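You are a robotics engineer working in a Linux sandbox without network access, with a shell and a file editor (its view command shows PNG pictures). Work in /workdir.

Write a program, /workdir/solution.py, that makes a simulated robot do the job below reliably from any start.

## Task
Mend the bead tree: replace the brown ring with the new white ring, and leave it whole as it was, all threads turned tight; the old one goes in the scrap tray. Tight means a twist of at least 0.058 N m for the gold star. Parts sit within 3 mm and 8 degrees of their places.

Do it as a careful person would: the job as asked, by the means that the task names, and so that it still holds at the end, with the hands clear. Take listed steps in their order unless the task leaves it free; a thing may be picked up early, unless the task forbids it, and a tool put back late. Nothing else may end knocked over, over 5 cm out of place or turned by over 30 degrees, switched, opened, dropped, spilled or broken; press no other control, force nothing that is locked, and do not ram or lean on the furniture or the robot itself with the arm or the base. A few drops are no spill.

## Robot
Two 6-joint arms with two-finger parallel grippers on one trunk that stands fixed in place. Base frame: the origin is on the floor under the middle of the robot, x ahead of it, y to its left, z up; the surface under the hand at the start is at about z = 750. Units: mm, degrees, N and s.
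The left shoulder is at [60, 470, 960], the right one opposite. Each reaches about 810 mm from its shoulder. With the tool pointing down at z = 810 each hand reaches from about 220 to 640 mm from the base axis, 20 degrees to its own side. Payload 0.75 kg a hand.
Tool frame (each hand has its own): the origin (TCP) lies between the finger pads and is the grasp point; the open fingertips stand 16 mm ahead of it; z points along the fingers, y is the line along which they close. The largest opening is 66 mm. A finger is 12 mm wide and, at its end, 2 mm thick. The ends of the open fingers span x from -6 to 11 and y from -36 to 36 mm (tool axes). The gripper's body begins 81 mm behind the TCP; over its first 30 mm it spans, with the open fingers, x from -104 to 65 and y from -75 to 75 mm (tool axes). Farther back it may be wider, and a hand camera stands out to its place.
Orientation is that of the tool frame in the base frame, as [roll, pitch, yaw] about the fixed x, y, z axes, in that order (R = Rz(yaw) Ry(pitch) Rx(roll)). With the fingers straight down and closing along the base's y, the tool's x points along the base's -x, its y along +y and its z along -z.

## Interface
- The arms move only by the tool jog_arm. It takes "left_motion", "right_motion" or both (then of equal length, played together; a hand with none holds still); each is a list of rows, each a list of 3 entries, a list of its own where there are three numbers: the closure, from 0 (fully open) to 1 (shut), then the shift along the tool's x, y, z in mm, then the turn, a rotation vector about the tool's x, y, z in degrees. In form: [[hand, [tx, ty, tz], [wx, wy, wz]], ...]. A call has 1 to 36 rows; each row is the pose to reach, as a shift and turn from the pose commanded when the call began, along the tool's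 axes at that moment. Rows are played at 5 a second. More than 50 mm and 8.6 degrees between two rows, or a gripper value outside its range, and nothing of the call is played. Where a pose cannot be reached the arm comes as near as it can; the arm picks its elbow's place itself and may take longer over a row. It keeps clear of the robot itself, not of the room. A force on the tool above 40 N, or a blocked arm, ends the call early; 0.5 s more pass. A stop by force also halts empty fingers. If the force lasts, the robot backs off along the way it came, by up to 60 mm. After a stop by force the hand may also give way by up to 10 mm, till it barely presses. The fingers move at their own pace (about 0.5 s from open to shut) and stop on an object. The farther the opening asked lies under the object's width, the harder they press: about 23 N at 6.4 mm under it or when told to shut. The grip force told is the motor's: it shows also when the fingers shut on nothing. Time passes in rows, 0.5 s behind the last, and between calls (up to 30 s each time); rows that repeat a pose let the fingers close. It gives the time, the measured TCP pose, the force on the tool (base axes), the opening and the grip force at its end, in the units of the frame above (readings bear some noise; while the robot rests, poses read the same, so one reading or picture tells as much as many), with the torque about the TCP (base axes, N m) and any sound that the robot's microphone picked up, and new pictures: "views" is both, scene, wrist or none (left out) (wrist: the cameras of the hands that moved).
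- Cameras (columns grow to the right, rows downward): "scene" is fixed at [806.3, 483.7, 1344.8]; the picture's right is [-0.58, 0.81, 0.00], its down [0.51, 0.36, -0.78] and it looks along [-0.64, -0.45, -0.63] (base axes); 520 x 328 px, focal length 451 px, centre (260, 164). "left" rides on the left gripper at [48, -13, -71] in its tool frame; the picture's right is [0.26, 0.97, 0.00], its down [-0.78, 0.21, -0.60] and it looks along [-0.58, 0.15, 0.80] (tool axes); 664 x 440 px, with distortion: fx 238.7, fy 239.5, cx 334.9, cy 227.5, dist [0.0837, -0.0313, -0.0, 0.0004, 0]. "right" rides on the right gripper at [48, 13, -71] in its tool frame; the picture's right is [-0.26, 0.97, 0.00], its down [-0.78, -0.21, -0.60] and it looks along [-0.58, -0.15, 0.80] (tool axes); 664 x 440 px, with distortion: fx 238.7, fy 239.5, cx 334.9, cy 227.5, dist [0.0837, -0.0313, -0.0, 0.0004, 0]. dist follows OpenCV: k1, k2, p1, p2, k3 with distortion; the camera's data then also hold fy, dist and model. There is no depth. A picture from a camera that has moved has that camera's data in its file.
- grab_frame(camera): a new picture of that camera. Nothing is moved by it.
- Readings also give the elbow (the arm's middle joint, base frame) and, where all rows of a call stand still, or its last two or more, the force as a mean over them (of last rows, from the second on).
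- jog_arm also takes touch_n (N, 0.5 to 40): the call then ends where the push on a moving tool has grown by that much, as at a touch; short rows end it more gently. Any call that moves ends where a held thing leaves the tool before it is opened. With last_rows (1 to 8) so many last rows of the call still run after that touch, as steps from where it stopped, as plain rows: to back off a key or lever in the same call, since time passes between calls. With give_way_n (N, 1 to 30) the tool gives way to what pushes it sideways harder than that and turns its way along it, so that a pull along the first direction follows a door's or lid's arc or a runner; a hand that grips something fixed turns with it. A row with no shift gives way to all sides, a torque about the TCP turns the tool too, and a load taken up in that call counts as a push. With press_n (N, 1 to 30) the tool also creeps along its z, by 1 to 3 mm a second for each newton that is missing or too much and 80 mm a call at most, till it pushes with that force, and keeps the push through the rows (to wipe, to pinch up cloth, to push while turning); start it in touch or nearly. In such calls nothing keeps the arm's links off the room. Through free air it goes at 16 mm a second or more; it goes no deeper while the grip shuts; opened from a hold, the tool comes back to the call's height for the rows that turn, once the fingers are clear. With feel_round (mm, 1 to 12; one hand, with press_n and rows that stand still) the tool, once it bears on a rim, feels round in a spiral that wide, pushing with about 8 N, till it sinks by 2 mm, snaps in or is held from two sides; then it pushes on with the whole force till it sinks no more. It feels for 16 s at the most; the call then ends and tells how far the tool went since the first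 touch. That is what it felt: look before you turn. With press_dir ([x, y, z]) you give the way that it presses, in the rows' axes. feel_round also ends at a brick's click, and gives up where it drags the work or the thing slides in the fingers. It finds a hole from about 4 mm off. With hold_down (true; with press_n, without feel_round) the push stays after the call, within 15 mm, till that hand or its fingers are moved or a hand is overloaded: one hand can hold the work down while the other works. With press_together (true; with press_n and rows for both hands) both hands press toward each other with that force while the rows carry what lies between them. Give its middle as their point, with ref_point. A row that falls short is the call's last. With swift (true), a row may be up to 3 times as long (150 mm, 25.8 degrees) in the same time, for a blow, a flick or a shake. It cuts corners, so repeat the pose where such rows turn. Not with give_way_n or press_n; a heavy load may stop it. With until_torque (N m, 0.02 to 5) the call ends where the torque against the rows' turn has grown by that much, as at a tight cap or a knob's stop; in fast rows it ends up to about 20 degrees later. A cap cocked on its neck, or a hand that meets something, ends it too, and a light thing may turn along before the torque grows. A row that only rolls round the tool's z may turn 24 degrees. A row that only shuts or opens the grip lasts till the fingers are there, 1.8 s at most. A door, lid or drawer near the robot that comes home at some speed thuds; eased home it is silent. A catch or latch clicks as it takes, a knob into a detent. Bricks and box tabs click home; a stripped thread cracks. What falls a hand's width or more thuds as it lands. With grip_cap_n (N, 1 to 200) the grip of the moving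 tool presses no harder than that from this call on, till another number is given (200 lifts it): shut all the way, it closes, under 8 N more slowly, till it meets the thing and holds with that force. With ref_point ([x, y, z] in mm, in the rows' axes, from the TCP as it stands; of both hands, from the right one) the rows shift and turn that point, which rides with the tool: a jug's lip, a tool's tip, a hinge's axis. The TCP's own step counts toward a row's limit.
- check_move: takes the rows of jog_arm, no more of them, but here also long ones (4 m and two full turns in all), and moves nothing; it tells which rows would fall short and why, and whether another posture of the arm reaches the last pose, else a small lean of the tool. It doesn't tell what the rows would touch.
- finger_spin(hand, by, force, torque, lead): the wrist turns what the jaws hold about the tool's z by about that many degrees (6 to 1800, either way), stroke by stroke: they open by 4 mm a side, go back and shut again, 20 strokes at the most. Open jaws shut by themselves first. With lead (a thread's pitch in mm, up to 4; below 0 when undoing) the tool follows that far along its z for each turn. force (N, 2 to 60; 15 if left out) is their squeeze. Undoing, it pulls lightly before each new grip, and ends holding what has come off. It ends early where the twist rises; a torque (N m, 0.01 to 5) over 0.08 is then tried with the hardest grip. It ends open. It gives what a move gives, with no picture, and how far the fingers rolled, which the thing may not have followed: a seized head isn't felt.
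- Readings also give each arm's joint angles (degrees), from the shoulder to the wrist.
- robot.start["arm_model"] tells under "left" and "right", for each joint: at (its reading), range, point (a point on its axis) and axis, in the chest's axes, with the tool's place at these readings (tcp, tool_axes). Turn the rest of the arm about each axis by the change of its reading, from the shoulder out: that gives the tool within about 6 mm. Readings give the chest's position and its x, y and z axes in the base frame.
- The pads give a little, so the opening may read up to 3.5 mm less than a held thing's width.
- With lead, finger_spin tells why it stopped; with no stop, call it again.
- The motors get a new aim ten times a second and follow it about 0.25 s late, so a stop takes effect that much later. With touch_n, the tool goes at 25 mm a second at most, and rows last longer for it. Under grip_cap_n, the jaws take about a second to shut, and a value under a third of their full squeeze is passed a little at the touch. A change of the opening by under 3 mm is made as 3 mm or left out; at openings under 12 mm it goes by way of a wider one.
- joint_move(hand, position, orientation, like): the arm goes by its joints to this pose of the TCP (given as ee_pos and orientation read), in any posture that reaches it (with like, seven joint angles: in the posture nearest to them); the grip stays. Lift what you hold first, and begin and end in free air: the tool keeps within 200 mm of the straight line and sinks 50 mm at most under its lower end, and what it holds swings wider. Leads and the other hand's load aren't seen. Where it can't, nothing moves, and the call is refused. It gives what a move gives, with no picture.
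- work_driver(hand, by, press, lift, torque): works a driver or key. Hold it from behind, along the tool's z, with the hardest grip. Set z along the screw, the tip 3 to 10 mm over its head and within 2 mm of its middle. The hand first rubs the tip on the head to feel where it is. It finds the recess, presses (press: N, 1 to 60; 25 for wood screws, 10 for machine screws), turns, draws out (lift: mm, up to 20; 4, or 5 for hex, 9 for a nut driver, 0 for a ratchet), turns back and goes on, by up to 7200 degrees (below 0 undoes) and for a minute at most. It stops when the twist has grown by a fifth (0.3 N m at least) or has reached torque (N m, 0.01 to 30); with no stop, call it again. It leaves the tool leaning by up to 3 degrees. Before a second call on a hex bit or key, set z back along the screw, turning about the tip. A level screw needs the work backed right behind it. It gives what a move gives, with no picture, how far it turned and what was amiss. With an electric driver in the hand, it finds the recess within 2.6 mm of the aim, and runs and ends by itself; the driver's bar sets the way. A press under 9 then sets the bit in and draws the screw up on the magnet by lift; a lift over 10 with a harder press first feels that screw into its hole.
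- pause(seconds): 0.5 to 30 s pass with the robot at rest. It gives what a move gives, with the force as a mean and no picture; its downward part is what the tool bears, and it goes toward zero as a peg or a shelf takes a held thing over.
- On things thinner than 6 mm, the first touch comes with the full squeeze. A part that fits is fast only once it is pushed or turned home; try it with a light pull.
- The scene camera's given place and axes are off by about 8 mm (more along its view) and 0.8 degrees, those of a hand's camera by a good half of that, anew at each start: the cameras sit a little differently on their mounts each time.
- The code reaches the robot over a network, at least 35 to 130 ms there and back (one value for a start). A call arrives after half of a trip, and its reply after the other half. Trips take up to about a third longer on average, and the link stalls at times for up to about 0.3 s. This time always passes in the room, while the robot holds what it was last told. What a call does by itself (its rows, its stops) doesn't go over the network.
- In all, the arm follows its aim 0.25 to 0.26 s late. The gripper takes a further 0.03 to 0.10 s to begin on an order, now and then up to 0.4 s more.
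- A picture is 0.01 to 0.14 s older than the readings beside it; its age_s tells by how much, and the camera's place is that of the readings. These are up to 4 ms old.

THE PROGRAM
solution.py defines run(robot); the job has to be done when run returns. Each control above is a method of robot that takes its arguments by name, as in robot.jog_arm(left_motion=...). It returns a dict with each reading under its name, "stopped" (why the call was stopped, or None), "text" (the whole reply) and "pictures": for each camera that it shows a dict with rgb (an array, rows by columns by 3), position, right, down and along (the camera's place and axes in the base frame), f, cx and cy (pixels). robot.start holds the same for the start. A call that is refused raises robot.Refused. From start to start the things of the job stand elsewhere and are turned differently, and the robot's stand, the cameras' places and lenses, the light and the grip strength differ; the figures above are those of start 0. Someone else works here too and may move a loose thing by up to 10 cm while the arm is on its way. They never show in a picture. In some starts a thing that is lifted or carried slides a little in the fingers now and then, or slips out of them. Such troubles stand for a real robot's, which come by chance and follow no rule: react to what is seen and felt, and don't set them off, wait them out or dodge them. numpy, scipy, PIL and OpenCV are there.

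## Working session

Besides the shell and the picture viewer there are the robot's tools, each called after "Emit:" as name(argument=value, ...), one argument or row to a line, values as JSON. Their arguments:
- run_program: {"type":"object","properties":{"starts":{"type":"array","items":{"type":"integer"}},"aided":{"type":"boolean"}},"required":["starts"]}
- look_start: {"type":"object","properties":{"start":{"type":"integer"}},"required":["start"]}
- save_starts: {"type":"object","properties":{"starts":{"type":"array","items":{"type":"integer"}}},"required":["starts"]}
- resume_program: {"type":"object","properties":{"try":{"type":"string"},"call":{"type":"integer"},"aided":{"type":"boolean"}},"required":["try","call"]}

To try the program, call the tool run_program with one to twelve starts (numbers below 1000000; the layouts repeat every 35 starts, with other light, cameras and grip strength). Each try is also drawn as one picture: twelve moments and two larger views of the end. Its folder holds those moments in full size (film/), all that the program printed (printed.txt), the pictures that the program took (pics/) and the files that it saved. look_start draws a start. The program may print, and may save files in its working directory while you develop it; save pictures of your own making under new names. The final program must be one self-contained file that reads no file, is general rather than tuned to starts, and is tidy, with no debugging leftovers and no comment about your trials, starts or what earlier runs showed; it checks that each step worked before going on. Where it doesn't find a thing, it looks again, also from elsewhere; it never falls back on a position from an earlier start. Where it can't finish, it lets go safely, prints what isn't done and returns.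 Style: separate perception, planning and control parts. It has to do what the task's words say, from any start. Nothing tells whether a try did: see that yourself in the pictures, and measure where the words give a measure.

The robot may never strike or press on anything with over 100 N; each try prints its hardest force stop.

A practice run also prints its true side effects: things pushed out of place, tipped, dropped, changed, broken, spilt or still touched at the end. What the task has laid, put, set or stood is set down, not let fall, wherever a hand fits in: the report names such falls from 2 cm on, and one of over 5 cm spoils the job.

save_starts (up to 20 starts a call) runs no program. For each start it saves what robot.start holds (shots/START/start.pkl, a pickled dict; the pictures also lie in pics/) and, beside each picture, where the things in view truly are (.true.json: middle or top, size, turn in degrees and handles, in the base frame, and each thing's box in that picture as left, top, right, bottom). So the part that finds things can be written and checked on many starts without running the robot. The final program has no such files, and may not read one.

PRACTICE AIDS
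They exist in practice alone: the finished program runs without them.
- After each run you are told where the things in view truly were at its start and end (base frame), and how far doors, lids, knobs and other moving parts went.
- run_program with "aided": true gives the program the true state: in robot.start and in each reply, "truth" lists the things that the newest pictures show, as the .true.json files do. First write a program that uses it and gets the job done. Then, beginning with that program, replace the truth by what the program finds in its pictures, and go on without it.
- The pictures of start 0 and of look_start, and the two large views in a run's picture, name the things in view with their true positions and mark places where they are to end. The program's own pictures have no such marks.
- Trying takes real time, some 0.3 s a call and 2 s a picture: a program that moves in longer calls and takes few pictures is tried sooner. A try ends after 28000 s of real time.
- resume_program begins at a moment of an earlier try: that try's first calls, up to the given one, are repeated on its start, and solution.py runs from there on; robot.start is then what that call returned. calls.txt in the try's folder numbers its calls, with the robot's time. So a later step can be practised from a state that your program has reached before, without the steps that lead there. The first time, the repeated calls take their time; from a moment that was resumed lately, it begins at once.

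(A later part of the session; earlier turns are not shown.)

```bash
cd /workdir; cat src/c_percep.py
```

```text
# ---------------------------------------------------------------------------
# Perception
# ---------------------------------------------------------------------------

def sample(image, pixels):
    pixels = np.asarray(pixels, np.float32)
    return cv2.remap(image, pixels[..., 0], pixels[..., 1], cv2.INTER_LINEAR,
                     borderMode=cv2.BORDER_REPLICATE)


class View:
    """A picture with the table balanced to one grey, its lens, and its camera's pose."""

    TABLE_GREY = 150.0

    def __init__(self, picture, camera=None, fingers=()):
        self.focal = np.array([picture["f"], picture.get("fy", picture["f"])])
        self.centre = np.array([picture["cx"], picture["cy"]])
        self.distortion = np.array(picture.get("dist", np.zeros(5)), float)
        if camera is None:
            axes = np.array([picture["right"], picture["down"], picture["along"]]).T
            camera = pose(Rotation.from_matrix(axes).as_matrix(), picture["position"])
        self.camera = camera
        self.fingers = list(fingers)
        rgb = picture["rgb"].astype(np.float32)
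        coarse = rgb[::4, ::4].reshape(-1, 3)
        light = coarse.min(axis=1)
        table = np.median(coarse[light > 0.75 * np.percentile(light, 90)], axis=0)
        self.rgb = rgb * (self.TABLE_GREY / table)
        self.grey = self.rgb.mean(axis=2)
        self.tint = cv2.GaussianBlur(self.rgb - self.grey[..., None], (0, 0), 0.6)
        self.size = np.array(self.grey.shape[::-1])

    @property
    def eye(self):
        return self.camera[:3, 3]

    def project(self, points):
        local = apply(inverse(self.camera), points)
        flat = local[..., :2] / np.maximum(local[..., 2:], 1e-3)
        r2 = np.minimum((flat ** 2).sum(axis=-1, keepdims=True), 2.6)
        k1, k2, p1, p2, k3 = self.distortion
        skew = 2 * flat * (flat @ [p2, p1])[..., None] + r2 * [p2, p1]
        return (flat * (1 + r2 * (k1 + r2 * (k2 + r2 * k3))) + skew) * self.focal + self.centre

    def rays(self, pixels):
        flat = cv2.undistortPoints(((pixels - self.centre) / self.focal).reshape(-1, 1, 2),
                                   np.eye(3), self.distortion).reshape(-1, 2)
        return unit(np.c_[flat, np.ones(len(flat))]) @ self.camera[:3, :3].T

    def inside(self, pixels, margin=0):
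        return ((pixels >= margin) & (pixels <= self.size - 1 - margin)).all(axis=-1)

    def on_level(self, pixels, height):
        """Where the rays of these pixels meet a level plane."""
        rays = self.rays(np.asarray(pixels, float))
        return self.eye + rays * ((height - self.eye[2]) / np.minimum(rays[:, 2:], -1e-3))

    def pixels_per_mm(self, point):
        return self.focal[0] / apply(inverse(self.camera), point)[2]


def cast(bodies, eye, rays):
    """Depth, colour and number of the first solid that each ray meets among (shape, pose)s."""
    depth = np.full(len(rays), np.inf)
    colour = np.full(len(rays), GREY)
    solid = np.full(len(rays), -1)

    def record(which, distance, number, hue):
        nearer = distance < depth[which]
        which = which[nearer]
        depth[which], colour[which] = distance[nearer], hue
        solid[which] = np.broadcast_to(number, nearer.shape)[nearer]

    for index, (shape, frame) in enumerate(bodies):
        origin, along = apply(inverse(frame), eye), rays @ frame[:3, :3]
        if len(shape.balls):
            to_balls = shape.balls - origin
            reach = along @ to_balls.T
            chord = shape.ball_radius ** 2 - (to_balls ** 2).sum(axis=1) + reach ** 2
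            hits = np.where(chord > 0, reach - np.sqrt(np.maximum(chord, 0)), np.inf)
            record(np.arange(len(rays)), hits.min(axis=1), 100 * index + hits.argmin(axis=1),
                   shape.ball_colour)
        for k, hull in enumerate(shape.hulls):
            to_hull = hull.middle - origin
            which = np.flatnonzero(to_hull @ to_hull - (along @ to_hull) ** 2 < hull.radius ** 2)
            slope = along[which] @ hull.planes[:, :3].T
            crossing = -(hull.planes[:, :3] @ origin + hull.planes[:, 3]) / (slope + 1e-12)
            enter = np.where(slope < 0, crossing, -np.inf).max(axis=1)
            leave = np.where(slope >= 0, crossing, np.inf).min(axis=1)
            record(which, np.where((enter < leave) & (enter > 0), enter, np.inf),
                   100 * index + 50 + k, hull.colour)
    return depth, colour, solid


def outline(shape, frame, eye, spacing=1.2):
    """Points on the outlines of a shape's solids, their outward directions and solid numbers."""
    origin = apply(inverse(frame), eye)
    points, outward, solid = [], [], []
    if len(shape.balls):
        sight = unit(shape.balls - origin)
        across = unit(np.cross(sight, [0.6, 0.8, 0.01]))
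        ring = circle(1.0, int(2 * np.pi * shape.ball_radius / spacing))
        out = ring[:, :1, None] * across + ring[:, 1:2, None] * np.cross(sight, across)
        points.append((shape.balls + out * shape.ball_radius).reshape(-1, 3))
        outward.append(out.reshape(-1, 3))
        solid.append(np.tile(np.arange(len(shape.balls)), len(ring)))
    for k, hull in enumerate(shape.hulls):
        facing = hull.planes[:, :3] @ origin + hull.planes[:, 3] > 0
        edges = hull.edges[facing[hull.edge_faces[:, 0]] != facing[hull.edge_faces[:, 1]]]
        span = edges[:, 1] - edges[:, 0]
        counts = (np.linalg.norm(span, axis=1) / spacing + 0.7).astype(int)
        if not counts.sum():
            continue
        which = np.repeat(np.arange(len(edges)), counts)
        part = np.concatenate([(np.arange(n) + 0.5) / n for n in counts if n])
        on_edge = edges[which, 0] + span[which] * part[:, None]
        out = unit(np.cross(span[which], on_edge - origin))
        points.append(on_edge)
        outward.append(out * np.sign(((on_edge - hull.middle) * out).sum(axis=1))[:, None])
        solid.append(np.full(len(on_edge), 50 + k))
    return apply(frame, np.vstack(points)), np.vstack(outward) @ frame[:3, :3].T, np.concatenate(solid)


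def image_normals(view, points, outward):
    """Pixels of outline points and the outline's unit normals there."""
    pixels = view.project(points)
    tangent = view.project(points + 0.05 * np.cross(outward, unit(points - view.eye))) - pixels
    normals = unit(tangent[:, ::-1] * [1, -1])
    sense = ((view.project(points + 0.05 * outward) - pixels) * normals).sum(axis=1)
    return pixels, normals * np.sign(sense)[:, None]


def falling_edges(profiles, steps):
    """Place and strength of the steepest fall in each row, sampled at half pixels."""
    fall = profiles[:, :-4] - profiles[:, 4:]
    steps = steps[2:-2]
    peak = np.clip((fall * (1 - 0.4 * (steps / steps[-1]) ** 2)).argmax(axis=1), 1, len(steps) - 2)
    before, at, after = (fall[np.arange(len(fall)), peak + k] for k in (-1, 0, 1))
    nudge = np.clip(0.5 * (before - after) / np.minimum(before - 2 * at + after, -1e-6), -1, 1)
    return steps[peak] + 0.5 * nudge, at


@dataclass
class Edges:
    """Visible outline points of some bodies and how far off each is seen in the picture."""
    points: np.ndarray
    normals: np.ndarray
    body: np.ndarray
    offset: np.ndarray
    found: np.ndarray

    def match(self, body=None, within=0.8):
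        """Share of the expected outline that the picture confirms."""
        chosen = np.ones(len(self.body), bool) if body is None else self.body == body
        return float((self.found & (abs(self.offset) < within))[chosen].sum() / max(chosen.sum(), 12))


def seek_edges(view, bodies, others, reach):
    """Look for the colour edges of bodies within reach pixels; others only hide or back them."""
    parts = [outline(shape, frame, view.eye) for shape, frame in bodies]
    points, outward = (np.vstack([part[k] for part in parts]) for k in (0, 1))
    solid = np.concatenate([100 * i + part[2] for i, part in enumerate(parts)])
    pixels, normals = image_normals(view, points, outward)
    scene = list(bodies) + list(others) + view.fingers
    _, front, first = cast(scene, view.eye, view.rays(pixels - 1.2 * normals))
    depth, back, _ = cast(scene, view.eye, view.rays(pixels + 1.2 * normals))
    contrast = TINTS[front] - TINTS[back]
    keep = ((first == solid) & (depth > np.linalg.norm(points - view.eye, axis=1) - 1.5)
            & (np.linalg.norm(contrast, axis=1) > 40) & view.inside(pixels, 4))
    points, pixels, normals, contrast = points[keep], pixels[keep], normals[keep], contrast[keep]
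    if not keep.any():
        return Edges(points, normals, solid[keep], np.zeros(0), np.zeros(0, bool))
    steps = np.arange(-reach - 1, reach + 1.01, 0.5)
    tints = sample(view.tint, pixels[:, None] + steps[:, None] * normals[:, None])
    profiles = (tints * contrast[:, None]).sum(axis=2) / (contrast ** 2).sum(axis=1)[:, None]
    offset, strength = falling_edges(profiles, steps)
    return Edges(points, normals, solid[keep] // 100, offset, strength > 0.12)


@dataclass
class Fit:
    """Pose of a group of parts, the parts as (shape, pose in the group), and the evidence."""
    frame: np.ndarray
    parts: list
    edges: Edges

    @property
    def at(self):
        return self.frame[:3, 3]

    @property
    def axis(self):
        return self.frame[:3, 2]

    @property
    def bodies(self):
        return [(shape, self.frame @ place) for shape, place in self.parts]

    @property
    def match(self):
        return self.edges.match()


def refine(view, frame, parts, others=(), spread=(8, 8, 8, 4, 4, 30), reaches=(4, 3, 2, 1.5, 1.5)):
    """Fit a group's pose, and each part's own spin, to the colour edges in a view.

    spread is how far the pose may plausibly be from the given one, in the group's own axes.
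    """
    start, parts, count = frame, list(parts), len(parts)
    stiffness = 1 / np.r_[spread, np.full(count, 10.0 if count > 1 else 1e-3)] ** 2
    spun = np.zeros(count)
    for reach in reaches:
        edges = seek_edges(view, [(shape, frame @ place) for shape, place in parts], others, reach)
        points, normals, body, offset = (a[edges.found] for a in (
            edges.points, edges.normals, edges.body, edges.offset))
        if len(points) < 8:
            break
        axes, pixels = frame[:3, :3].T, view.project(points)
        pull = np.stack([((view.project(points + 0.01 * a) - pixels) * normals).sum(axis=1)
                         for a in axes], axis=1) / 0.01
        twist = np.radians(np.cross(apply(inverse(frame), points), pull))
        jacobian = np.c_[pull, twist, twist[:, 2:] * (body[:, None] == np.arange(count))]
        moved = inverse(start) @ frame
        drift, step = np.r_[moved[:3, 3], turn_of(moved), spun], np.zeros(6 + count)
        for scale in (reach, reach / 2, reach / 3, reach / 4, reach / 4):
            weight = 4 / (1 + ((jacobian @ step - offset) / scale) ** 2)
            step = np.linalg.solve(jacobian.T @ (jacobian * weight[:, None]) + np.diag(stiffness),
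                                   jacobian.T @ (weight * offset) - stiffness * drift)
        frame = frame @ pose(turn(step[3:6]), step[:3])
        parts = [(shape, place @ spin(a)) for (shape, place), a in zip(parts, step[6:])]
        spun += step[6:]
    return Fit(frame, parts, seek_edges(view, [(s, frame @ p) for s, p in parts], others, 1.5))


def colour_maps(rgb):
    """How much each pixel is green, red, blue and gold (0 to 1), along a last axis."""
    hue, saturation, value = cv2.split(cv2.cvtColor(rgb / 255, cv2.COLOR_RGB2HSV))
    vivid = np.clip((saturation - 0.2) / 0.2, 0, 1) * np.clip((saturation * value - 0.04) / 0.06, 0, 1)
    return np.stack([vivid * np.clip((width - abs(wrap(hue - middle))) / 8, 0, 1)
                     for middle, width in ((143, 42), (354, 24), (224, 30), (47, 17))], axis=-1)


def slide(view, frame, parts, others=(), reach=15.0, depths=(0,)):
    """Shift a group by up to reach mm across the view to where its colours match best."""
    best, sight = (-np.inf, frame), unit(frame[:3, 3] - view.eye)
    maps = colour_maps(cv2.GaussianBlur(view.rgb, (0, 0), 0.8))
    for depth in depths:
        trial = shift(*(depth * sight)) @ frame
        bodies = [(shape, trial @ place) for shape, place in parts]
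        rim = view.project(np.vstack([outline(s, f, view.eye, 3.0)[0] for s, f in bodies]))
        low, high = np.floor(rim.min(axis=0)) - 5, np.ceil(rim.max(axis=0)) + 5
        if (high - low).max() > 400:
            continue
        grid = np.stack(np.meshgrid(np.arange(low[0], high[0]), np.arange(low[1], high[1])), axis=-1)
        _, colour, solid = cast(bodies + list(others) + view.fingers, view.eye, view.rays(grid))
        own = (solid >= 0) & (solid < 100 * len(bodies))
        template = np.where(colour[:, None] == [GREEN, RED, BLUE, GOLD], 1.0, -0.5)
        template *= np.where(own, colour != BROWN, solid < 0)[:, None]
        template = template.reshape(*grid.shape[:2], 4).astype(np.float32)
        margin = int(reach * view.pixels_per_mm(trial[:3, 3])) + 1
        window = np.stack(np.meshgrid(np.arange(low[0] - margin, high[0] + margin),
                                      np.arange(low[1] - margin, high[1] + margin)), axis=-1)
        seen = sample(maps, window) * view.inside(window)[..., None].astype(np.float32)
        scores = cv2.matchTemplate(seen, template, cv2.TM_CCORR) - 0.4 * (template > 0).sum()
        row, column = np.unravel_index(scores.argmax(), scores.shape)
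        if scores.max() > best[0]:
            middle = trial[:3, 3] + trial[:3, 2] * np.mean([place[2, 3] for _, place in parts])
            ray = view.rays(view.project(middle) + [column - margin, row - margin])[0]
            step = view.eye + ray * np.linalg.norm(middle - view.eye) - middle
            best = (scores.max(), shift(*step) @ trial)
    return best[1]


def best_spins(view, frame, parts, others=()):
    """Spin each part of a group about its axis to where its outline matches best."""
    def spun(share):
        return [(shape, place @ spin(share * shape.period)) for shape, place in parts]

    shares = np.arange(6) / 6
    scores = []
    for share in shares:
        edges = seek_edges(view, [(s, frame @ p) for s, p in spun(share)], others, 3)
        scores.append([edges.match(k, 1.0) + edges.match(k, 2.0) for k in range(len(parts))])
    return [spun(shares[best])[k] for k, best in enumerate(np.argmax(scores, axis=0))]


def nominal_mount(side):
    """The hand camera's pose in the tool frame, by design."""
    s = 1 if side == "left" else -1
    axes = np.array([[0.2555 * s, 0.9668, 0], [-0.7763, 0.2052 * s, -0.5962], [-0.5764, 0.1523 * s, 0.8029]])
    return pose(Rotation.from_matrix(axes.T).as_matrix(), (48.0, -13.0 * s, -71.0))


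def finger_bodies(tool, opening):
    return [(shape, tool @ shift(y=side * opening / 2)) for side, shape in FINGERS.items()]


def find_mount(pictures, side):
    """The camera's true pose in the tool frame from (picture, opening)s that show the fingertips.

    Returns it with the share of the fingers' outline that was confirmed.
    """
    nominal = nominal_mount(side)
    views = [View(picture, nominal) for picture, _ in pictures]

    def mount(x):
        return pose(turn(x[3:]) @ nominal[:3, :3], nominal[:3, 3] + x[:3])

    def tips(view, opening):
        parts = [outline(shape, frame, view.eye, 0.8) for shape, frame in finger_bodies(np.eye(4), opening)]
        points, outward = (np.vstack([part[k] for part in parts]) for k in (0, 1))
        return points[points[:, 2] > TIP_Z - 20], outward[points[:, 2] > TIP_Z - 20]

    grid = np.stack(np.meshgrid(*[np.arange(-15, 15.1, 1.5)] * 3), axis=-1).reshape(-1, 3)
    scores = np.zeros(len(grid))
    for view, (_, opening) in zip(views, pictures):
        points, outward = (a[::3] for a in tips(view, opening))
        _, normals = image_normals(view, points, outward)
        pixels = view.project(points - grid[:, None])
        soft = np.minimum(cv2.GaussianBlur(view.grey, (0, 0), 1.5), 100)
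        scores += (sample(soft, pixels + 3 * normals) - sample(soft, pixels - 3 * normals)).mean(axis=1)
    x = np.r_[grid[scores.argmax()], 0, 0, 0]
    for reach in (5, 3, 2):
        seen, expected = [], 0
        for view, (_, opening) in zip(views, pictures):
            view.camera = mount(x)
            points, outward = tips(view, opening)
            pixels, normals = image_normals(view, points, outward)
            steps = np.arange(-reach - 1, reach + 1.01, 0.5)
            offset, strength = falling_edges(
                -sample(view.grey, pixels[:, None] + steps[:, None] * normals[:, None]), steps)
            clear = strength > 12
            seen.append((points[clear], (pixels + offset[:, None] * normals)[clear], normals[clear]))
            expected += len(points)

        def misfit(x):
            for view in views:
                view.camera = mount(x)
            return np.concatenate([((view.project(points) - pixels) * normals).sum(axis=1)
                                   for view, (points, pixels, normals) in zip(views, seen)] + [x[3:]])

        result = least_squares(misfit, x, loss="soft_l1", f_scale=0.3)
        x = result.x
    return mount(x), float((abs(result.fun) < 0.7).sum() / expected)
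```

```bash
cd /workdir; cat src/d_control.py; cat dev/dbg.py dev/e7.py dev/lib.py dev/mont.py dev/mk.sh tools_truth.py
```

```text
# ---------------------------------------------------------------------------
# Control
# ---------------------------------------------------------------------------

DOWN = np.diag([-1.0, 1.0, -1.0])
FULL_OPENING = 66.0
JOINTS = [0, 1, 3, 4, 5, 6]


class Arm:
    """Kinematics of one arm, from the model that the robot gives."""

    def __init__(self, start, side):
        model, chest = start["arm_model"][side], np.array(start["chest position"], float)
        self.home = np.array(model["at"], float)[JOINTS]
        self.limits = np.array(model["range"], float)[JOINTS]
        self.axes = unit(np.array(model["axis"])[JOINTS])
        self.points = np.array(model["point"])[JOINTS] + chest
        self.tool = pose(Rotation.from_matrix(np.array(model["tool_axes"]).T).as_matrix(),
                         np.array(model["tcp"]) + chest)
        self.shoulder, elbow, wrist = self.points[1], self.points[2], self.points[4]
        self.span = np.linalg.norm(elbow - self.shoulder) + np.linalg.norm(wrist - elbow)
        self.wrist_in_tool = apply(inverse(self.tool), wrist)

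    def forward(self, angles):
        """Tool pose and its change (mm, degrees) for each degree of each joint."""
        frame, axes, points = np.eye(4), [], []
        rotations = turn(self.axes * (angles - self.home)[:, None])
        for axis, point, rot in zip(self.axes, self.points, rotations):
            axes.append(frame[:3, :3] @ axis)
            points.append(apply(frame, point))
            frame = frame @ pose(rot, point - rot @ point)
        tool = frame @ self.tool
        levers = np.radians(np.cross(axes, tool[:3, 3] - np.array(points)))
        return tool, np.vstack([levers.T, np.array(axes).T])

    def solve(self, target, angles):
        angles = np.array(angles, float)
        for _ in range(40):
            tool, jacobian = self.forward(angles)
            error = pose_error(tool, target)
            if abs(error).max() < 0.005:
                break
            step = np.linalg.solve(jacobian.T @ jacobian + 1e-3 * np.eye(6), jacobian.T @ error)
            angles += step * min(1.0, 15 / abs(step).max())
            angles[2] = max(angles[2], 13.0)
        return angles

    def spare_reach(self, target):
        """How much farther (mm) the arm could stretch at this tool pose."""
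        return self.span - np.linalg.norm(apply(target, self.wrist_in_tool) - self.shoulder)


def pose_error(now, target):
    return np.r_[target[:3, 3] - now[:3, 3], turn_of(target[:3, :3] @ now[:3, :3].T)]


class Hand:
    """One arm with its gripper and camera.

    Poses are the tool's as read, turned by the lean that the camera has shown it to have.
    Friction holds each joint until its command leads by DEAD_BAND; moves allow for that.
    """

    DEAD_BAND = np.array([0.33, 0.72, 0.42, 0.16, 0.2, 0.3])

    def __init__(self, robot, side):
        self.robot, self.side = robot, side
        self.arm = Arm(robot.start, side)
        self.mount = nominal_mount(side)
        self.lean = np.eye(3)
        self.closure = 0.0
        self.lead = np.zeros(6)
        self.take_in(robot.start)

    def take_in(self, reply):
        """Keep a reply's readings; the joint angles are sharpened by the finer pose reading."""
        self.reply = reply
        self.reading = pose(Rotation.from_euler("xyz", reply[f"{self.side}_orientation"],
                                                degrees=True).as_matrix(), reply[f"{self.side}_ee_pos"])
        self.opening = float(reply[f"{self.side}_width"])
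        self.squeeze = float(reply[f"{self.side}_grip_force"])
        self.force = np.array(reply[f"{self.side}_ft_force"], float)
        self.torque = np.array(reply[f"{self.side}_wrist_torque"], float)
        angles = np.array(reply[f"{self.side}_joint angles"], float)[JOINTS]
        tool, jacobian = self.arm.forward(angles)
        weight = np.array([1, 1, 1, 3, 3, 3.0])
        jacobian = jacobian * weight[:, None]
        self.angles = angles + np.linalg.solve(jacobian.T @ jacobian + 9 * np.eye(6),
                                               jacobian.T @ (pose_error(tool, self.reading) * weight))

    @property
    def pose(self):
        return pose(self.lean @ self.reading[:3, :3], self.reading[:3, 3])

    def as_read(self, target):
        return pose(self.lean.T @ target[:3, :3], target[:3, 3])

    def look(self):
        picture = self.robot.grab_frame(camera=self.side)["pictures"][self.side]
        return View(picture, self.pose @ self.mount, finger_bodies(self.pose, self.opening))

    def command(self, aims, **options):
        """Play rows that take the joint commands through these aims."""
        before, start = self.angles, self.angles + self.lead
        origin = inverse(self.arm.forward(start)[0])
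        steps = [origin @ self.arm.forward(aim)[0] for aim in aims]
        rows = [[self.closure, step[:3, 3].tolist(), turn_of(step).tolist()] for step in steps]
        self.take_in(self.robot.jog_arm(**{f"{self.side}_motion": rows}, **options))
        moved = self.angles - before
        trust = np.clip((abs(moved) - 0.15) / 4, 0, 0.7) + 0.15 * (abs(moved) > 0.15)
        lead = np.clip(aims[-1] - self.angles, -self.DEAD_BAND - 2, self.DEAD_BAND + 2)
        self.lead = lead + trust * (np.sign(moved) * self.DEAD_BAND - lead)

    def line(self, target, pace):
        """Joint angles along the straight way to a pose, pace mm apart at most."""
        start = self.arm.forward(self.angles)[0]
        error = pose_error(self.reading, self.as_read(target))
        count = int(np.ceil(max(np.linalg.norm(error[:3]) / pace, np.linalg.norm(error[3:]) / 6.5, 1)))
        path = [self.angles]
        for share in np.arange(1, count + 1) / count:
            path.append(self.arm.solve(pose(turn(share * error[3:]) @ start[:3, :3],
                                            start[:3, 3] + share * error[:3]), path[-1]))

    def move(self, target, pace=25.0, **options):
        """Go straight to a pose, pace mm a row."""
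        path = self.line(target, pace)
        while len(path) > 35:
            self.follow(path[:31], **options)
            path = self.line(target, pace)
        self.follow(path, **options)

    def follow(self, path, **options):
        lead, leads = np.zeros(6), []
        for step in np.diff(path, axis=0):
            going = (abs(step) > 1e-3) & (abs(path - path[0]).max(axis=0) > 0.025)
            lead = np.where(going, np.sign(step) * self.DEAD_BAND, lead)
            leads.append(lead)
        aims = list(path[1:] + leads)
        if len(aims) > 1:
            aims.insert(0, path[0] + leads[0])
        self.command(aims, **options)

    def rest(self, rows=1, **options):
        """Bring the commands back to where the joints are, so that nothing creeps or pushes."""
        self.command([self.angles] * rows, **options)

    def settle(self, target, point=(0, 0, TIP_Z), across=0.4, along=0.6, tilt=0.8, tries=10):
        """Nudge a point of the tool to within these mm, and its axes to within tilt, of a pose."""
        for _ in range(tries):
            error = np.r_[apply(target, point) - apply(self.pose, point), pose_error(self.pose, target)[3:]]
            if np.linalg.norm(error[:2]) < across and abs(error[2]) < along and abs(error[3:]).max() < tilt:
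                return True
            self.follow(np.array([self.angles, self.angles + self.nudge(error, point)]))
        return False

    def nudge(self, error, point):
        """The joint steps that best undo an error with few joints moving."""
        jacobian = self.arm.forward(self.angles)[1]
        jacobian[:3] += np.radians(np.cross(jacobian[3:].T, self.reading[:3, :3] @ point)).T
        weight = np.array([1, 1, 0.7, 0.6, 0.6, 0.3])
        jacobian, error = jacobian * weight[:, None], error * weight
        unsteady = 0.07 ** 2 * (jacobian ** 2).sum(axis=0)
        best = (error @ error, np.zeros(6))
        for choice in range(1, 64):
            used = np.flatnonzero([choice >> k & 1 for k in range(6)])
            part = jacobian[:, used]
            step = np.zeros(6)
            step[used] = np.linalg.solve(part.T @ part + 0.05 * np.eye(len(used)), part.T @ error)
            cost = ((jacobian @ step - error) ** 2).sum() + 0.5 * unsteady[used].sum()
            best = min(best, (cost, step), key=lambda option: option[0])
        return best[1]

    def jaws(self, opening, rows=2, **options):
        self.closure = float(np.clip(1 - opening / FULL_OPENING, 0, 1))
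        self.rest(rows, **options)

    def roll(self, degrees, pace=22.0, **options):
        """Turn the last joint alone; positive is clockwise seen from the wrist."""
        count = int(np.ceil(abs(degrees) / pace))
        rows = [[self.closure, [0, 0, 0], [0, 0, degrees * (k + 1) / count]] for k in range(count)]
        self.take_in(self.robot.jog_arm(**{f"{self.side}_motion": rows}, **options))


import pickle
np.set_printoptions(precision=2, suppress=True, linewidth=200)
LOG = []
def truth(rep, name):
    for t in rep.get('truth') or []:
        if t['name'] == name and 'centre' in t: return t
def snap(h, tag):
    rep = h.robot.grab_frame(camera=h.side); p = rep['pictures'][h.side]
    LOG.append(dict(tag=tag, pic=p, pose=h.pose, mount=h.mount, opening=h.opening, truth=rep.get('truth'), reading=h.reading, angles=h.angles))
    v = View(p, h.pose @ h.mount, finger_bodies(h.pose, h.opening)); v.truth = rep; v.pic = p
    return v
def show(h, tag=''):
    r = h.reply
    print(tag, 't%.0f' % r['time_s'], h.pose[:3, 3], 'ax', np.degrees(h.pose[:2, 2]), 'F', h.force, 'T', h.torque, 'w', h.opening, 'g', h.squeeze, 'q6 %.0f' % h.angles[5], (r['stopped'] or '')[:60],
          {k: v for k, v in r.items() if not k.startswith(('left_', 'right_', 'chest', 'left joints', 'right joints', 'stopped')) and k not in ('text', 'pictures', 'truth', 'stopped', 'time_s', 'arm_model')} or '')
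def save(): pickle.dump(LOG, open('log.pkl', 'wb'))
def down(at, yaw=0.0): return pose(turn([0, 0, yaw]) @ DOWN, at)
def stack(rings, star=None):
    parts = [(covered(s) if (i < len(rings) - 1 or star is not None) else s, shift(z=9 * i)) for i, s in enumerate(rings)]
    if star is not None: parts.append((STAR, shift(z=40.5) @ spin(star)))
    return parts
ALL = [BASE_RING, BROWN_RING, RED_RING, BLUE_RING, TOP_RING]
def tr(rep, *names):
    out = []
    for n in names:
        t = truth(rep, n); out.append('%s %s y%s t%s' % (n[:9], t['centre'], t['yaw'], t['tilt']) if t else n[:9] + ' -')
    return ' | '.join(out)
def begin(robot, yaw=-90):
    h = Hand(robot, 'left')
    T = np.array(truth(robot.start, 'large green bead ring')['centre'])
    h.move(down(T + [-10, 130, 110])); h.rest()
    v = snap(h, 'cal0'); pics = [(v.pic, h.opening)]; h.jaws(33); v = snap(h, 'cal1'); pics.append((v.pic, h.opening))
    h.mount, q = find_mount(pics, 'left'); print('mount', h.mount[:3, 3], q); h.jaws(45)
    h.move(down(T + [0, 0, 105], yaw)); h.rest()
    v = snap(h, 'tree'); parts = stack(ALL, 0)
    f = slide(v, shift(*T) @ spin(-90), parts, depths=(-8, 0, 8), reach=25); r = refine(v, f, best_spins(v, f, parts))
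    rel = inverse(h.pose) @ r.frame; h.lean = aligning(r.axis, UP) @ h.lean; r.frame = h.pose @ rel
    return h, r
def run(robot):
    try: go(robot)
    finally: save()
def retrack(h, r, parts=None, tag='t', others=()):
    v = snap(h, tag); parts = parts or r.parts
    return refine(v, r.frame, parts, others)
def go(robot):
    h, r = begin(robot, -90); tree = r.frame
    goal = down(tree[:3, 3] + [0, 0, 40.5 + 15 + TIP_Z], -90)
    h.move(shift(z=25) @ goal); h.move(goal, 6); h.settle(goal)
    for k in range(26):
        h.jaws(0, 3); h.roll(-180)
        z0 = h.pose[2, 3]; s0 = tr(h.reply, 'gold star')
        if k >= 3:
            here = h.pose; h.move(shift(z=3) @ here, 1.5)
            print(k, s0, 'lift %.1f' % (h.pose[2, 3] - z0), tr(h.reply, 'gold star', 'black marble plinth'))
            if truth(h.reply, 'gold star')['centre'][2] - truth(h.reply, 'black marble plinth')['centre'][2] > 53.5 + .4 * (k + 1): break
            h.move(here, 1.5)
        h.jaws(45); h.roll(180)
        goal = shift(z=.37) @ goal
        if k % 3 == 2:
            r = retrack(h, r, r.parts[:5], 'stroke%d' % k); goal[:2, 3] = r.at[:2]
        h.settle(goal, across=.6, along=1)
    snap(h, 'free'); h.move(shift(z=12) @ h.pose, 3); snap(h, 'lifted'); print(tr(h.reply, 'gold star'))
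    spot = tree[:3, 3] + [-40, 120, 0]; table = tree[2, 3] - 38.5
    h.move(down([*spot[:2], 880], 90)); snap(h, 'star over table')
    h.move(down([*spot[:2], table + 15 + TIP_Z + 8], 90), 12); snap(h, 'star low')
    for i in range(6):
        h.move(shift(z=-2) @ h.pose); print('%.1f' % (h.pose[2, 3] - table), h.force, tr(h.reply, 'gold star'))
    h.jaws(40); print(tr(h.reply, 'gold star')); snap(h, 'star stood'); h.move(shift(z=30) @ h.pose, 6); snap(h, 'star stood 2')
    h.roll(60); snap(h, 'star stood 3'); h.roll(30); snap(h, 'star stood 4')
    rings = list(ALL)
    for n, name in enumerate(['small green bead ring', 'blue bead ring', 'red bead ring', 'brown ring']):
        ring = rings[-1]
        h.move(down([*h.pose[:2, 3], 890])); h.jaws(min(66, ring.width + 14)); h.move(down([*(r.at[:2] + [TIP_X, 0]), 890]))
        h.move(down(r.at + [TIP_X, 0, 48 + TIP_Z + 5])); h.rest()
        v = snap(h, 'over ' + name); parts = stack(rings); r = refine(v, r.frame, best_spins(v, r.frame, parts)); print(name, r.at, np.degrees(r.axis[:2]), r.match)
        goal = down(r.at + [TIP_X, 0, 9 * (len(rings) - 1) - 2.5 + TIP_Z])
        h.move(goal, 6); print(h.settle(goal)); h.rest(); show(h); snap(h, 'at ' + name)
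        h.jaws(0, 3); show(h, 'shut'); print(tr(h.reply, name, 'black marble plinth')); snap(h, 'grip ' + name)
        h.move(down(r.at + [TIP_X, 0, 48 + TIP_Z + 12]), 3); show(h, 'lifted'); print(tr(h.reply, name, 'black marble plinth')); snap(h, 'lift ' + name)
        rings.pop(); spot = tree[:3, 3] + [[-100, 70, 0], [-100, 0, 0], [-110, -65, 0], [40, 130, 0]][n]
        h.move(down([*spot[:2], 880])); snap(h, 'carry ' + name); h.move(down([*spot[:2], table + 2 + TIP_Z + 4]), 10)
        for i in range(4):
            h.move(shift(z=-2) @ h.pose); print('%.1f' % (h.pose[2, 3] - table), h.force, tr(h.reply, name))
        h.jaws(min(66, ring.width + 14)); h.move(shift(z=20) @ h.pose, 6); snap(h, 'laid ' + name)
    h.move(down([*h.pose[:2, 3], 890])); h.move(down([*r.at[:2], 890])); h.move(down([*r.at[:2], 860])); snap(h, 'rod')
    h.move(down([*(r.at[:2] - [35, 0]), 830])); snap(h, 'rod side')
import glob, pickle, sys, time
for f in sorted(glob.glob('/workdir/src/[a-y]_*.py')): exec(compile(open(f).read(), f, 'exec'))
np.set_printoptions(precision=2, suppress=True, linewidth=160)
from mont import montage, crop
def toolpose(st, side): return pose(Rotation.from_euler('xyz', st[side+'_orientation'], degrees=True).as_matrix(), st[side+'_ee_pos'])
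def draw(view, fits, size=120, k=4, centre=None, gamma=.75):
    c = np.round(view.project(fits[0].edges.points).mean(0) if centre is None else centre)
    im = crop(np.clip(view.rgb, 0, 255).astype(np.uint8), c[0], c[1], size, size, k, gamma)
    for f in fits:
        e = f.edges
        for u, o, ok in zip(view.project(e.points), e.offset, e.found):
            q = np.round((u - c + size // 2 + .5) * k - .5).astype(int)
            cv2.rectangle(im, (int(q[0]), int(q[1])), (int(q[0]) + 1, int(q[1]) + 1), (255, 255, 255) if ok and abs(o) < .8 else (255, 0, 255), -1)
    return im
import pickle,sys,numpy as np,cv2
def montage(ims,cols,path='/workdir/pics/m.png',labels=None):
    ims=[np.ascontiguousarray(i[:,:,::-1]) for i in ims]
    if labels:
        for i,l in zip(ims,labels): cv2.putText(i,str(l),(4,16),0,0.5,(0,255,255),1)
    while len(ims)%cols: ims.append(np.zeros_like(ims[0]))
    cv2.imwrite(path,np.vstack([np.hstack(ims[i:i+cols]) for i in range(0,len(ims),cols)]))
def crop(im,cx,cy,w,h,k,gamma=1.0):
    im=cv2.copyMakeBorder(im,300,300,300,300,0)
    c=im[int(cy)+300-h//2:int(cy)+300+h//2,int(cx)+300-w//2:int(cx)+300+w//2]
    c=cv2.resize(c,None,fx=k,fy=k,interpolation=cv2.INTER_CUBIC)
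    return (255*(c/255.)**gamma).astype(np.uint8)
#!/bin/sh
cd /workdir; cat src/[a-y]_*.py dev/dbg.py dev/$1 > solution.py; python3 -m py_compile solution.py
import json,glob
def truth(s):
    out={}
    for c in ('scene','left','right'):
        for t in json.load(open(f'/workdir/shots/{s}/pics/000_{c}.true.json'))['things']:
            if 'centre' in t: out.setdefault(t['name'],t)
    return out
```

```bash
cd /workdir; cat runs/010_start1/printed.txt | cut -c1-260 | tail -70; tail -30 runs/010_start1/calls.txt | cut -c1-220
```

```text
mount [ 47.9  -11.05 -70.31] 0.9571428571428572
3 gold star [391.0, 69.0, 847.0] y-92.0 t0 lift 1.0 gold star [391.0, 68.0, 848.0] y-91.0 t0 | black mar [391.0, 69.0, 794.0] y-83.0 t0
4 gold star [390.0, 69.0, 847.0] y87.0 t1 lift 0.1 gold star [389.0, 71.0, 847.0] y88.0 t0 | black mar [389.0, 71.0, 793.0] y-80.0 t0
5 gold star [391.0, 70.0, 847.0] y-93.0 t0 lift 0.1 gold star [391.0, 70.0, 847.0] y-92.0 t0 | black mar [391.0, 70.0, 793.0] y-80.0 t0
6 gold star [392.0, 70.0, 848.0] y87.0 t0 lift 0.0 gold star [392.0, 69.0, 848.0] y87.0 t0 | black mar [392.0, 69.0, 793.0] y-80.0 t0
7 gold star [391.0, 69.0, 848.0] y-93.0 t1 lift 0.5 gold star [390.0, 70.0, 849.0] y-93.0 t0 | black mar [390.0, 71.0, 793.0] y-79.0 t0
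8 gold star [390.0, 70.0, 849.0] y87.0 t1 lift 0.1 gold star [389.0, 71.0, 849.0] y88.0 t1 | black mar [390.0, 71.0, 793.0] y-79.0 t1
9 gold star [392.0, 70.0, 849.0] y-92.0 t0 lift 0.5 gold star [392.0, 70.0, 849.0] y-92.0 t0 | black mar [391.0, 70.0, 793.0] y-79.0 t0
10 gold star [392.0, 69.0, 849.0] y88.0 t0 lift 0.4 gold star [391.0, 70.0, 849.0] y88.0 t0 | black mar [391.0, 70.0, 793.0] y-79.0 t0
11 gold star [392.0, 70.0, 850.0] y-93.0 t0 lift 0.2 gold star [391.0, 71.0, 850.0] y-92.0 t0 | black mar [391.0, 71.0, 793.0] y-78.0 t0
12 gold star [391.0, 71.0, 850.0] y88.0 t1 lift 0.9 gold star [391.0, 71.0, 851.0] y88.0 t1 | black mar [391.0, 71.0, 793.0] y-78.0 t0
13 gold star [391.0, 70.0, 850.0] y-92.0 t1 lift 0.1 gold star [391.0, 70.0, 850.0] y-91.0 t1 | black mar [391.0, 71.0, 793.0] y-78.0 t0
14 gold star [391.0, 70.0, 850.0] y88.0 t1 lift 0.5 gold star [391.0, 70.0, 850.0] y89.0 t1 | black mar [391.0, 70.0, 793.0] y-78.0 t0
15 gold star [392.0, 69.0, 850.0] y-93.0 t1 lift 0.8 gold star [393.0, 67.0, 851.0] y-92.0 t1 | black mar [393.0, 68.0, 793.0] y-78.0 t0
16 gold star [391.0, 71.0, 850.0] y88.0 t0 lift 2.1 gold star [389.0, 72.0, 852.0] y88.0 t1 | black mar [390.0, 71.0, 793.0] y-78.0 t0
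17 gold star [390.0, 69.0, 850.0] y-93.0 t0 lift 0.7 gold star [390.0, 70.0, 851.0] y-92.0 t0 | black mar [390.0, 69.0, 793.0] y-76.0 t0
18 gold star [390.0, 69.0, 850.0] y88.0 t0 lift 1.2 gold star [390.0, 70.0, 851.0] y88.0 t0 | black mar [390.0, 70.0, 793.0] y-76.0 t0
19 gold star [390.0, 70.0, 850.0] y-93.0 t1 lift 0.2 gold star [390.0, 70.0, 851.0] y-92.0 t1 | black mar [390.0, 70.0, 793.0] y-76.0 t0
20 gold star [391.0, 69.0, 850.0] y88.0 t0 lift 1.2 gold star [391.0, 69.0, 851.0] y89.0 t0 | black mar [390.0, 69.0, 793.0] y-76.0 t0
21 gold star [391.0, 69.0, 850.0] y-92.0 t0 lift 2.2 gold star [391.0, 69.0, 852.0] y-91.0 t0 | black mar [391.0, 69.0, 793.0] y-76.0 t0
22 gold star [391.0, 69.0, 850.0] y88.0 t0 lift 2.7 gold star [391.0, 70.0, 852.0] y88.0 t1 | black mar [391.0, 69.0, 793.0] y-76.0 t0
23 gold star [391.0, 69.0, 850.0] y-92.0 t1 lift 1.6 gold star [391.0, 69.0, 851.0] y-92.0 t1 | black mar [391.0, 69.0, 793.0] y-76.0 t0
24 gold star [391.0, 69.0, 850.0] y87.0 t1 lift 1.4 gold star [391.0, 70.0, 851.0] y88.0 t0 | black mar [391.0, 69.0, 793.0] y-76.0 t0
25 gold star [391.0, 69.0, 850.0] y-92.0 t1 lift 1.1 gold star [391.0, 70.0, 851.0] y-92.0 t1 | black mar [391.0, 69.0, 793.0] y-76.0 t0
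gold star [391.0, 70.0, 850.0] y-92.0 t0
134.9 [-0.3  1.3 -4.2] gold star [391.0, 70.0, 850.0] y-92.0 t0
135.8 [ 1.1  0.5 -5. ] gold star [391.0, 70.0, 850.0] y-92.0 t0
136.1 [ 2.3 -2.6 -5.4] gold star [391.0, 70.0, 850.0] y-92.0 t0
137.1 [ 0.6  1.2 -4.4] gold star [391.0, 70.0, 850.0] y-92.0 t0
137.4 [-0.7  2.4 -3.9] gold star [391.0, 70.0, 850.0] y-92.0 t0
137.5 [ 0.6  1.1 -4.9] gold star [391.0, 70.0, 850.0] y-92.0 t0
gold star [391.0, 70.0, 850.0] y-92.0 t0
small green bead ring [395.95  73.67 772.82] [-5.09 -2.23] 0.1834862385321101
Traceback (most recent call last):
  File "solution.py", line 755, in run
    try: go(robot)
         ~~^^^^^^^
  File "solution.py", line 792, in go
    h.move(goal, 6); print(h.settle(goal)); h.rest(); show(h); snap(h, 'at ' + name)
                           ~~~~~~~~^^^^^^
  File "solution.py", line 685, in settle
    self.follow(np.array([self.angles, self.angles + self.nudge(error, point)]))
    ~~~~~~~~~~~^^^^^^^^^^^^^^^^^^^^^^^^^^^^^^^^^^^^^^^^^^^^^^^^^^^^^^^^^^^^^^^^^
  File "solution.py", line 673, in follow
    self.command(aims, **options)
    ~~~~~~~~~~~~^^^^^^^^^^^^^^^^^
  File "solution.py", line 639, in command
    self.take_in(self.robot.jog_arm(**{f"{self.side}_motion": rows}, **options))
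                 ~~~~~~~~~~~~~~~~~~^^^^^^^^^^^^^^^^^^^^^^^^^^^^^^^^^^^^^^^^^^^^
Refused: row 1 steps farther than a row can; nothing moved
297 337.0 s jog_arm
298 337.8 s jog_arm
299 337.9 s grab_frame
300 339.5 s jog_arm
301 339.5 s grab_frame
302 344.5 s jog_arm
303 344.6 s grab_frame
304 345.6 s jog_arm
305 345.6 s grab_frame
306 346.4 s jog_arm
307 347.1 s jog_arm
308 347.9 s jog_arm
309 348.6 s jog_arm
310 349.3 s jog_arm
311 350.1 s jog_arm
312 351.5 s jog_arm
313 351.6 s grab_frame
314 353.4 s jog_arm
315 353.4 s grab_frame
316 354.2 s jog_arm
317 354.2 s grab_frame
318 355.0 s jog_arm
319 355.0 s grab_frame
320 356.0 s jog_arm
321 356.9 s jog_arm
322 357.9 s jog_arm
323 358.9 s jog_arm
324 359.6 s jog_arm
325 359.7 s grab_frame
326 360.9 s jog_arm
```

View /workdir/runs/010_start1/film.png

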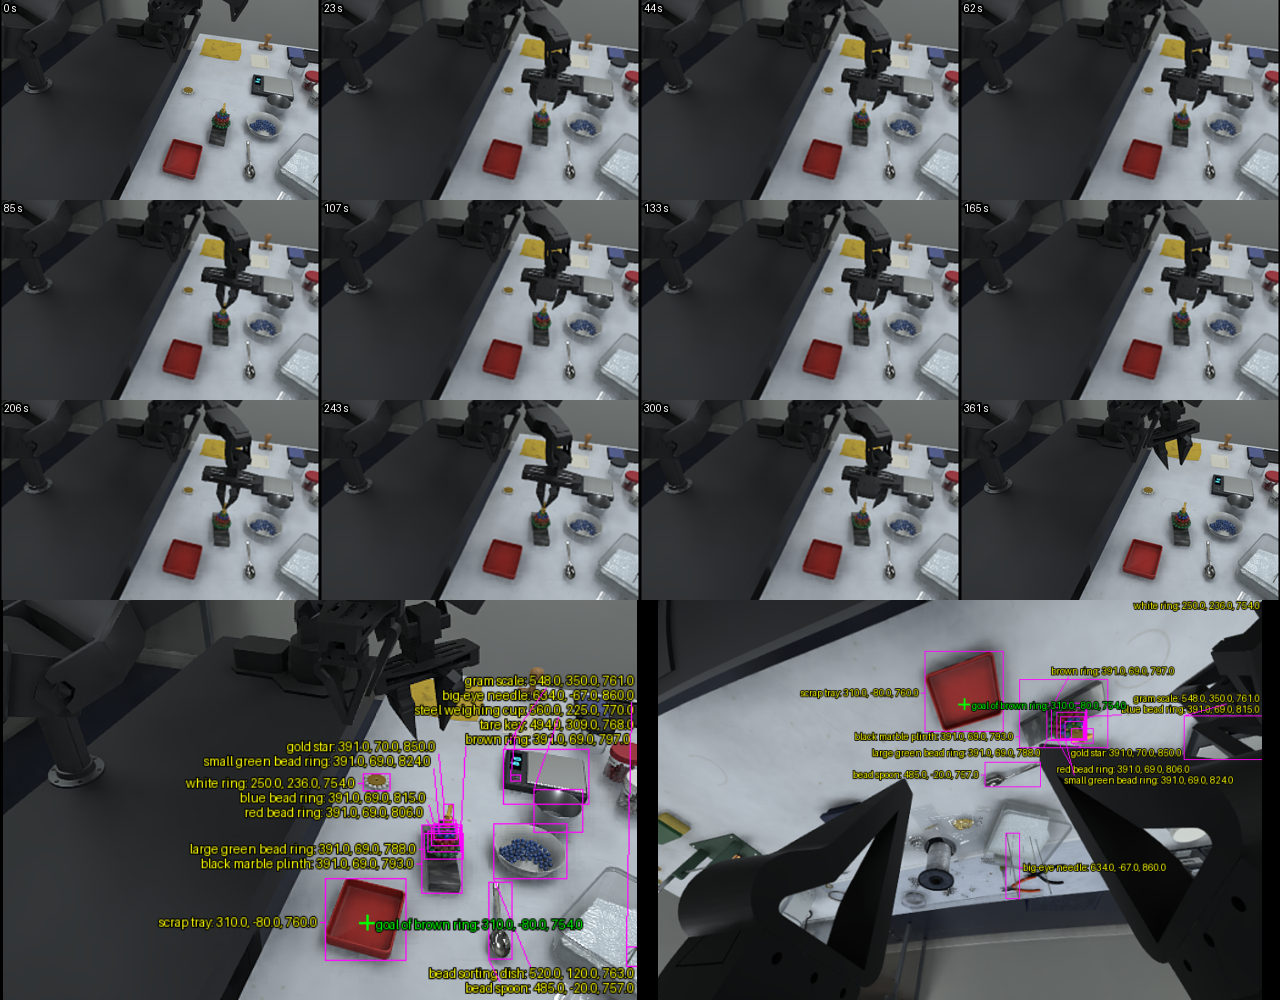

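```bash
cd /workdir/dev; cat > t2.py <<'E'
from lib import *
L=pickle.load(open('/workdir/runs/010_start1/log.pkl','rb'))
for e in L[-12:]:
    print(e['tag'], e['pose'][:3,3], e['angles'], np.degrees(e['pose'][:2,2]))
st=pickle.load(open('/workdir/shots/1/start.pkl','rb'))
print(st['arm_model']['left']['range'])
print(st['left_joint angles'], st['right_joint angles'])
E
python3 t2.py
```

```text
stroke17 [393.2  75.5 861. ] [ 49.83  39.63  68.29  -0.01  73.91 -40.6 ] [ 0.12 -0.68]
stroke20 [392.9  74.7 862.1] [ 49.84  39.87  67.65   0.18  74.59 -40.12] [-0.19 -0.59]
stroke23 [394.4  73.3 864.2] [ 49.81  40.    66.98   0.17  74.89 -40.18] [ 0.01 -0.79]
free [393.7  75.4 865.6] [ 49.89  40.01  66.69  -0.28  75.89 -40.48] [-0.17  0.02]
lifted [392.6  76.1 874. ] [ 49.88  39.86  65.36  -0.11  78.23 -40.5 ] [-0.87  0.63]
star over table [363.2 162.9 877.2] [  45.79   23.2    93.64   -0.98   65.71 -174.98] [0.15 0.39]
star low [363.5 164.7 874.6] [  45.78   23.39   93.91   -1.41   65.53 -175.09] [0.21 0.89]
star stood [353.7 148.7 889.5] [  49.08   22.92   91.59   -3.52   68.22 -171.68] [2.01 2.13]
star stood 2 [354.1 146.2 930.6] [  49.37   19.8    88.09   -3.67   73.82 -171.67] [2.82 1.53]
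star stood 3 [355.  145.3 933.2] [  49.38   19.47   88.06   -3.7    73.55 -174.91] [3.31 1.02]
star stood 4 [354.  144.1 933.6] [  49.61   19.42   88.07   -3.79   73.51 -174.98] [3.4  1.08]
over small green bead ring [339.  129.3 962.5] [  54.77   15.7    88.39   -9.41   73.27 -173.6 ] [10.23  0.84]
[[-175.0, 175.0], [-104.0, 70.0], [0.0, 0.0], [2.0, 178.0], [-175.0, 175.0], [-105.0, 126.0], [-175.0, 175.0]]
[35.5, 5.1, 0.0, 83.2, 0.0, 92.9, 35.3] [61.3, 23.4, 0.0, 52.0, 0.1, 105.9, 61.0]
```

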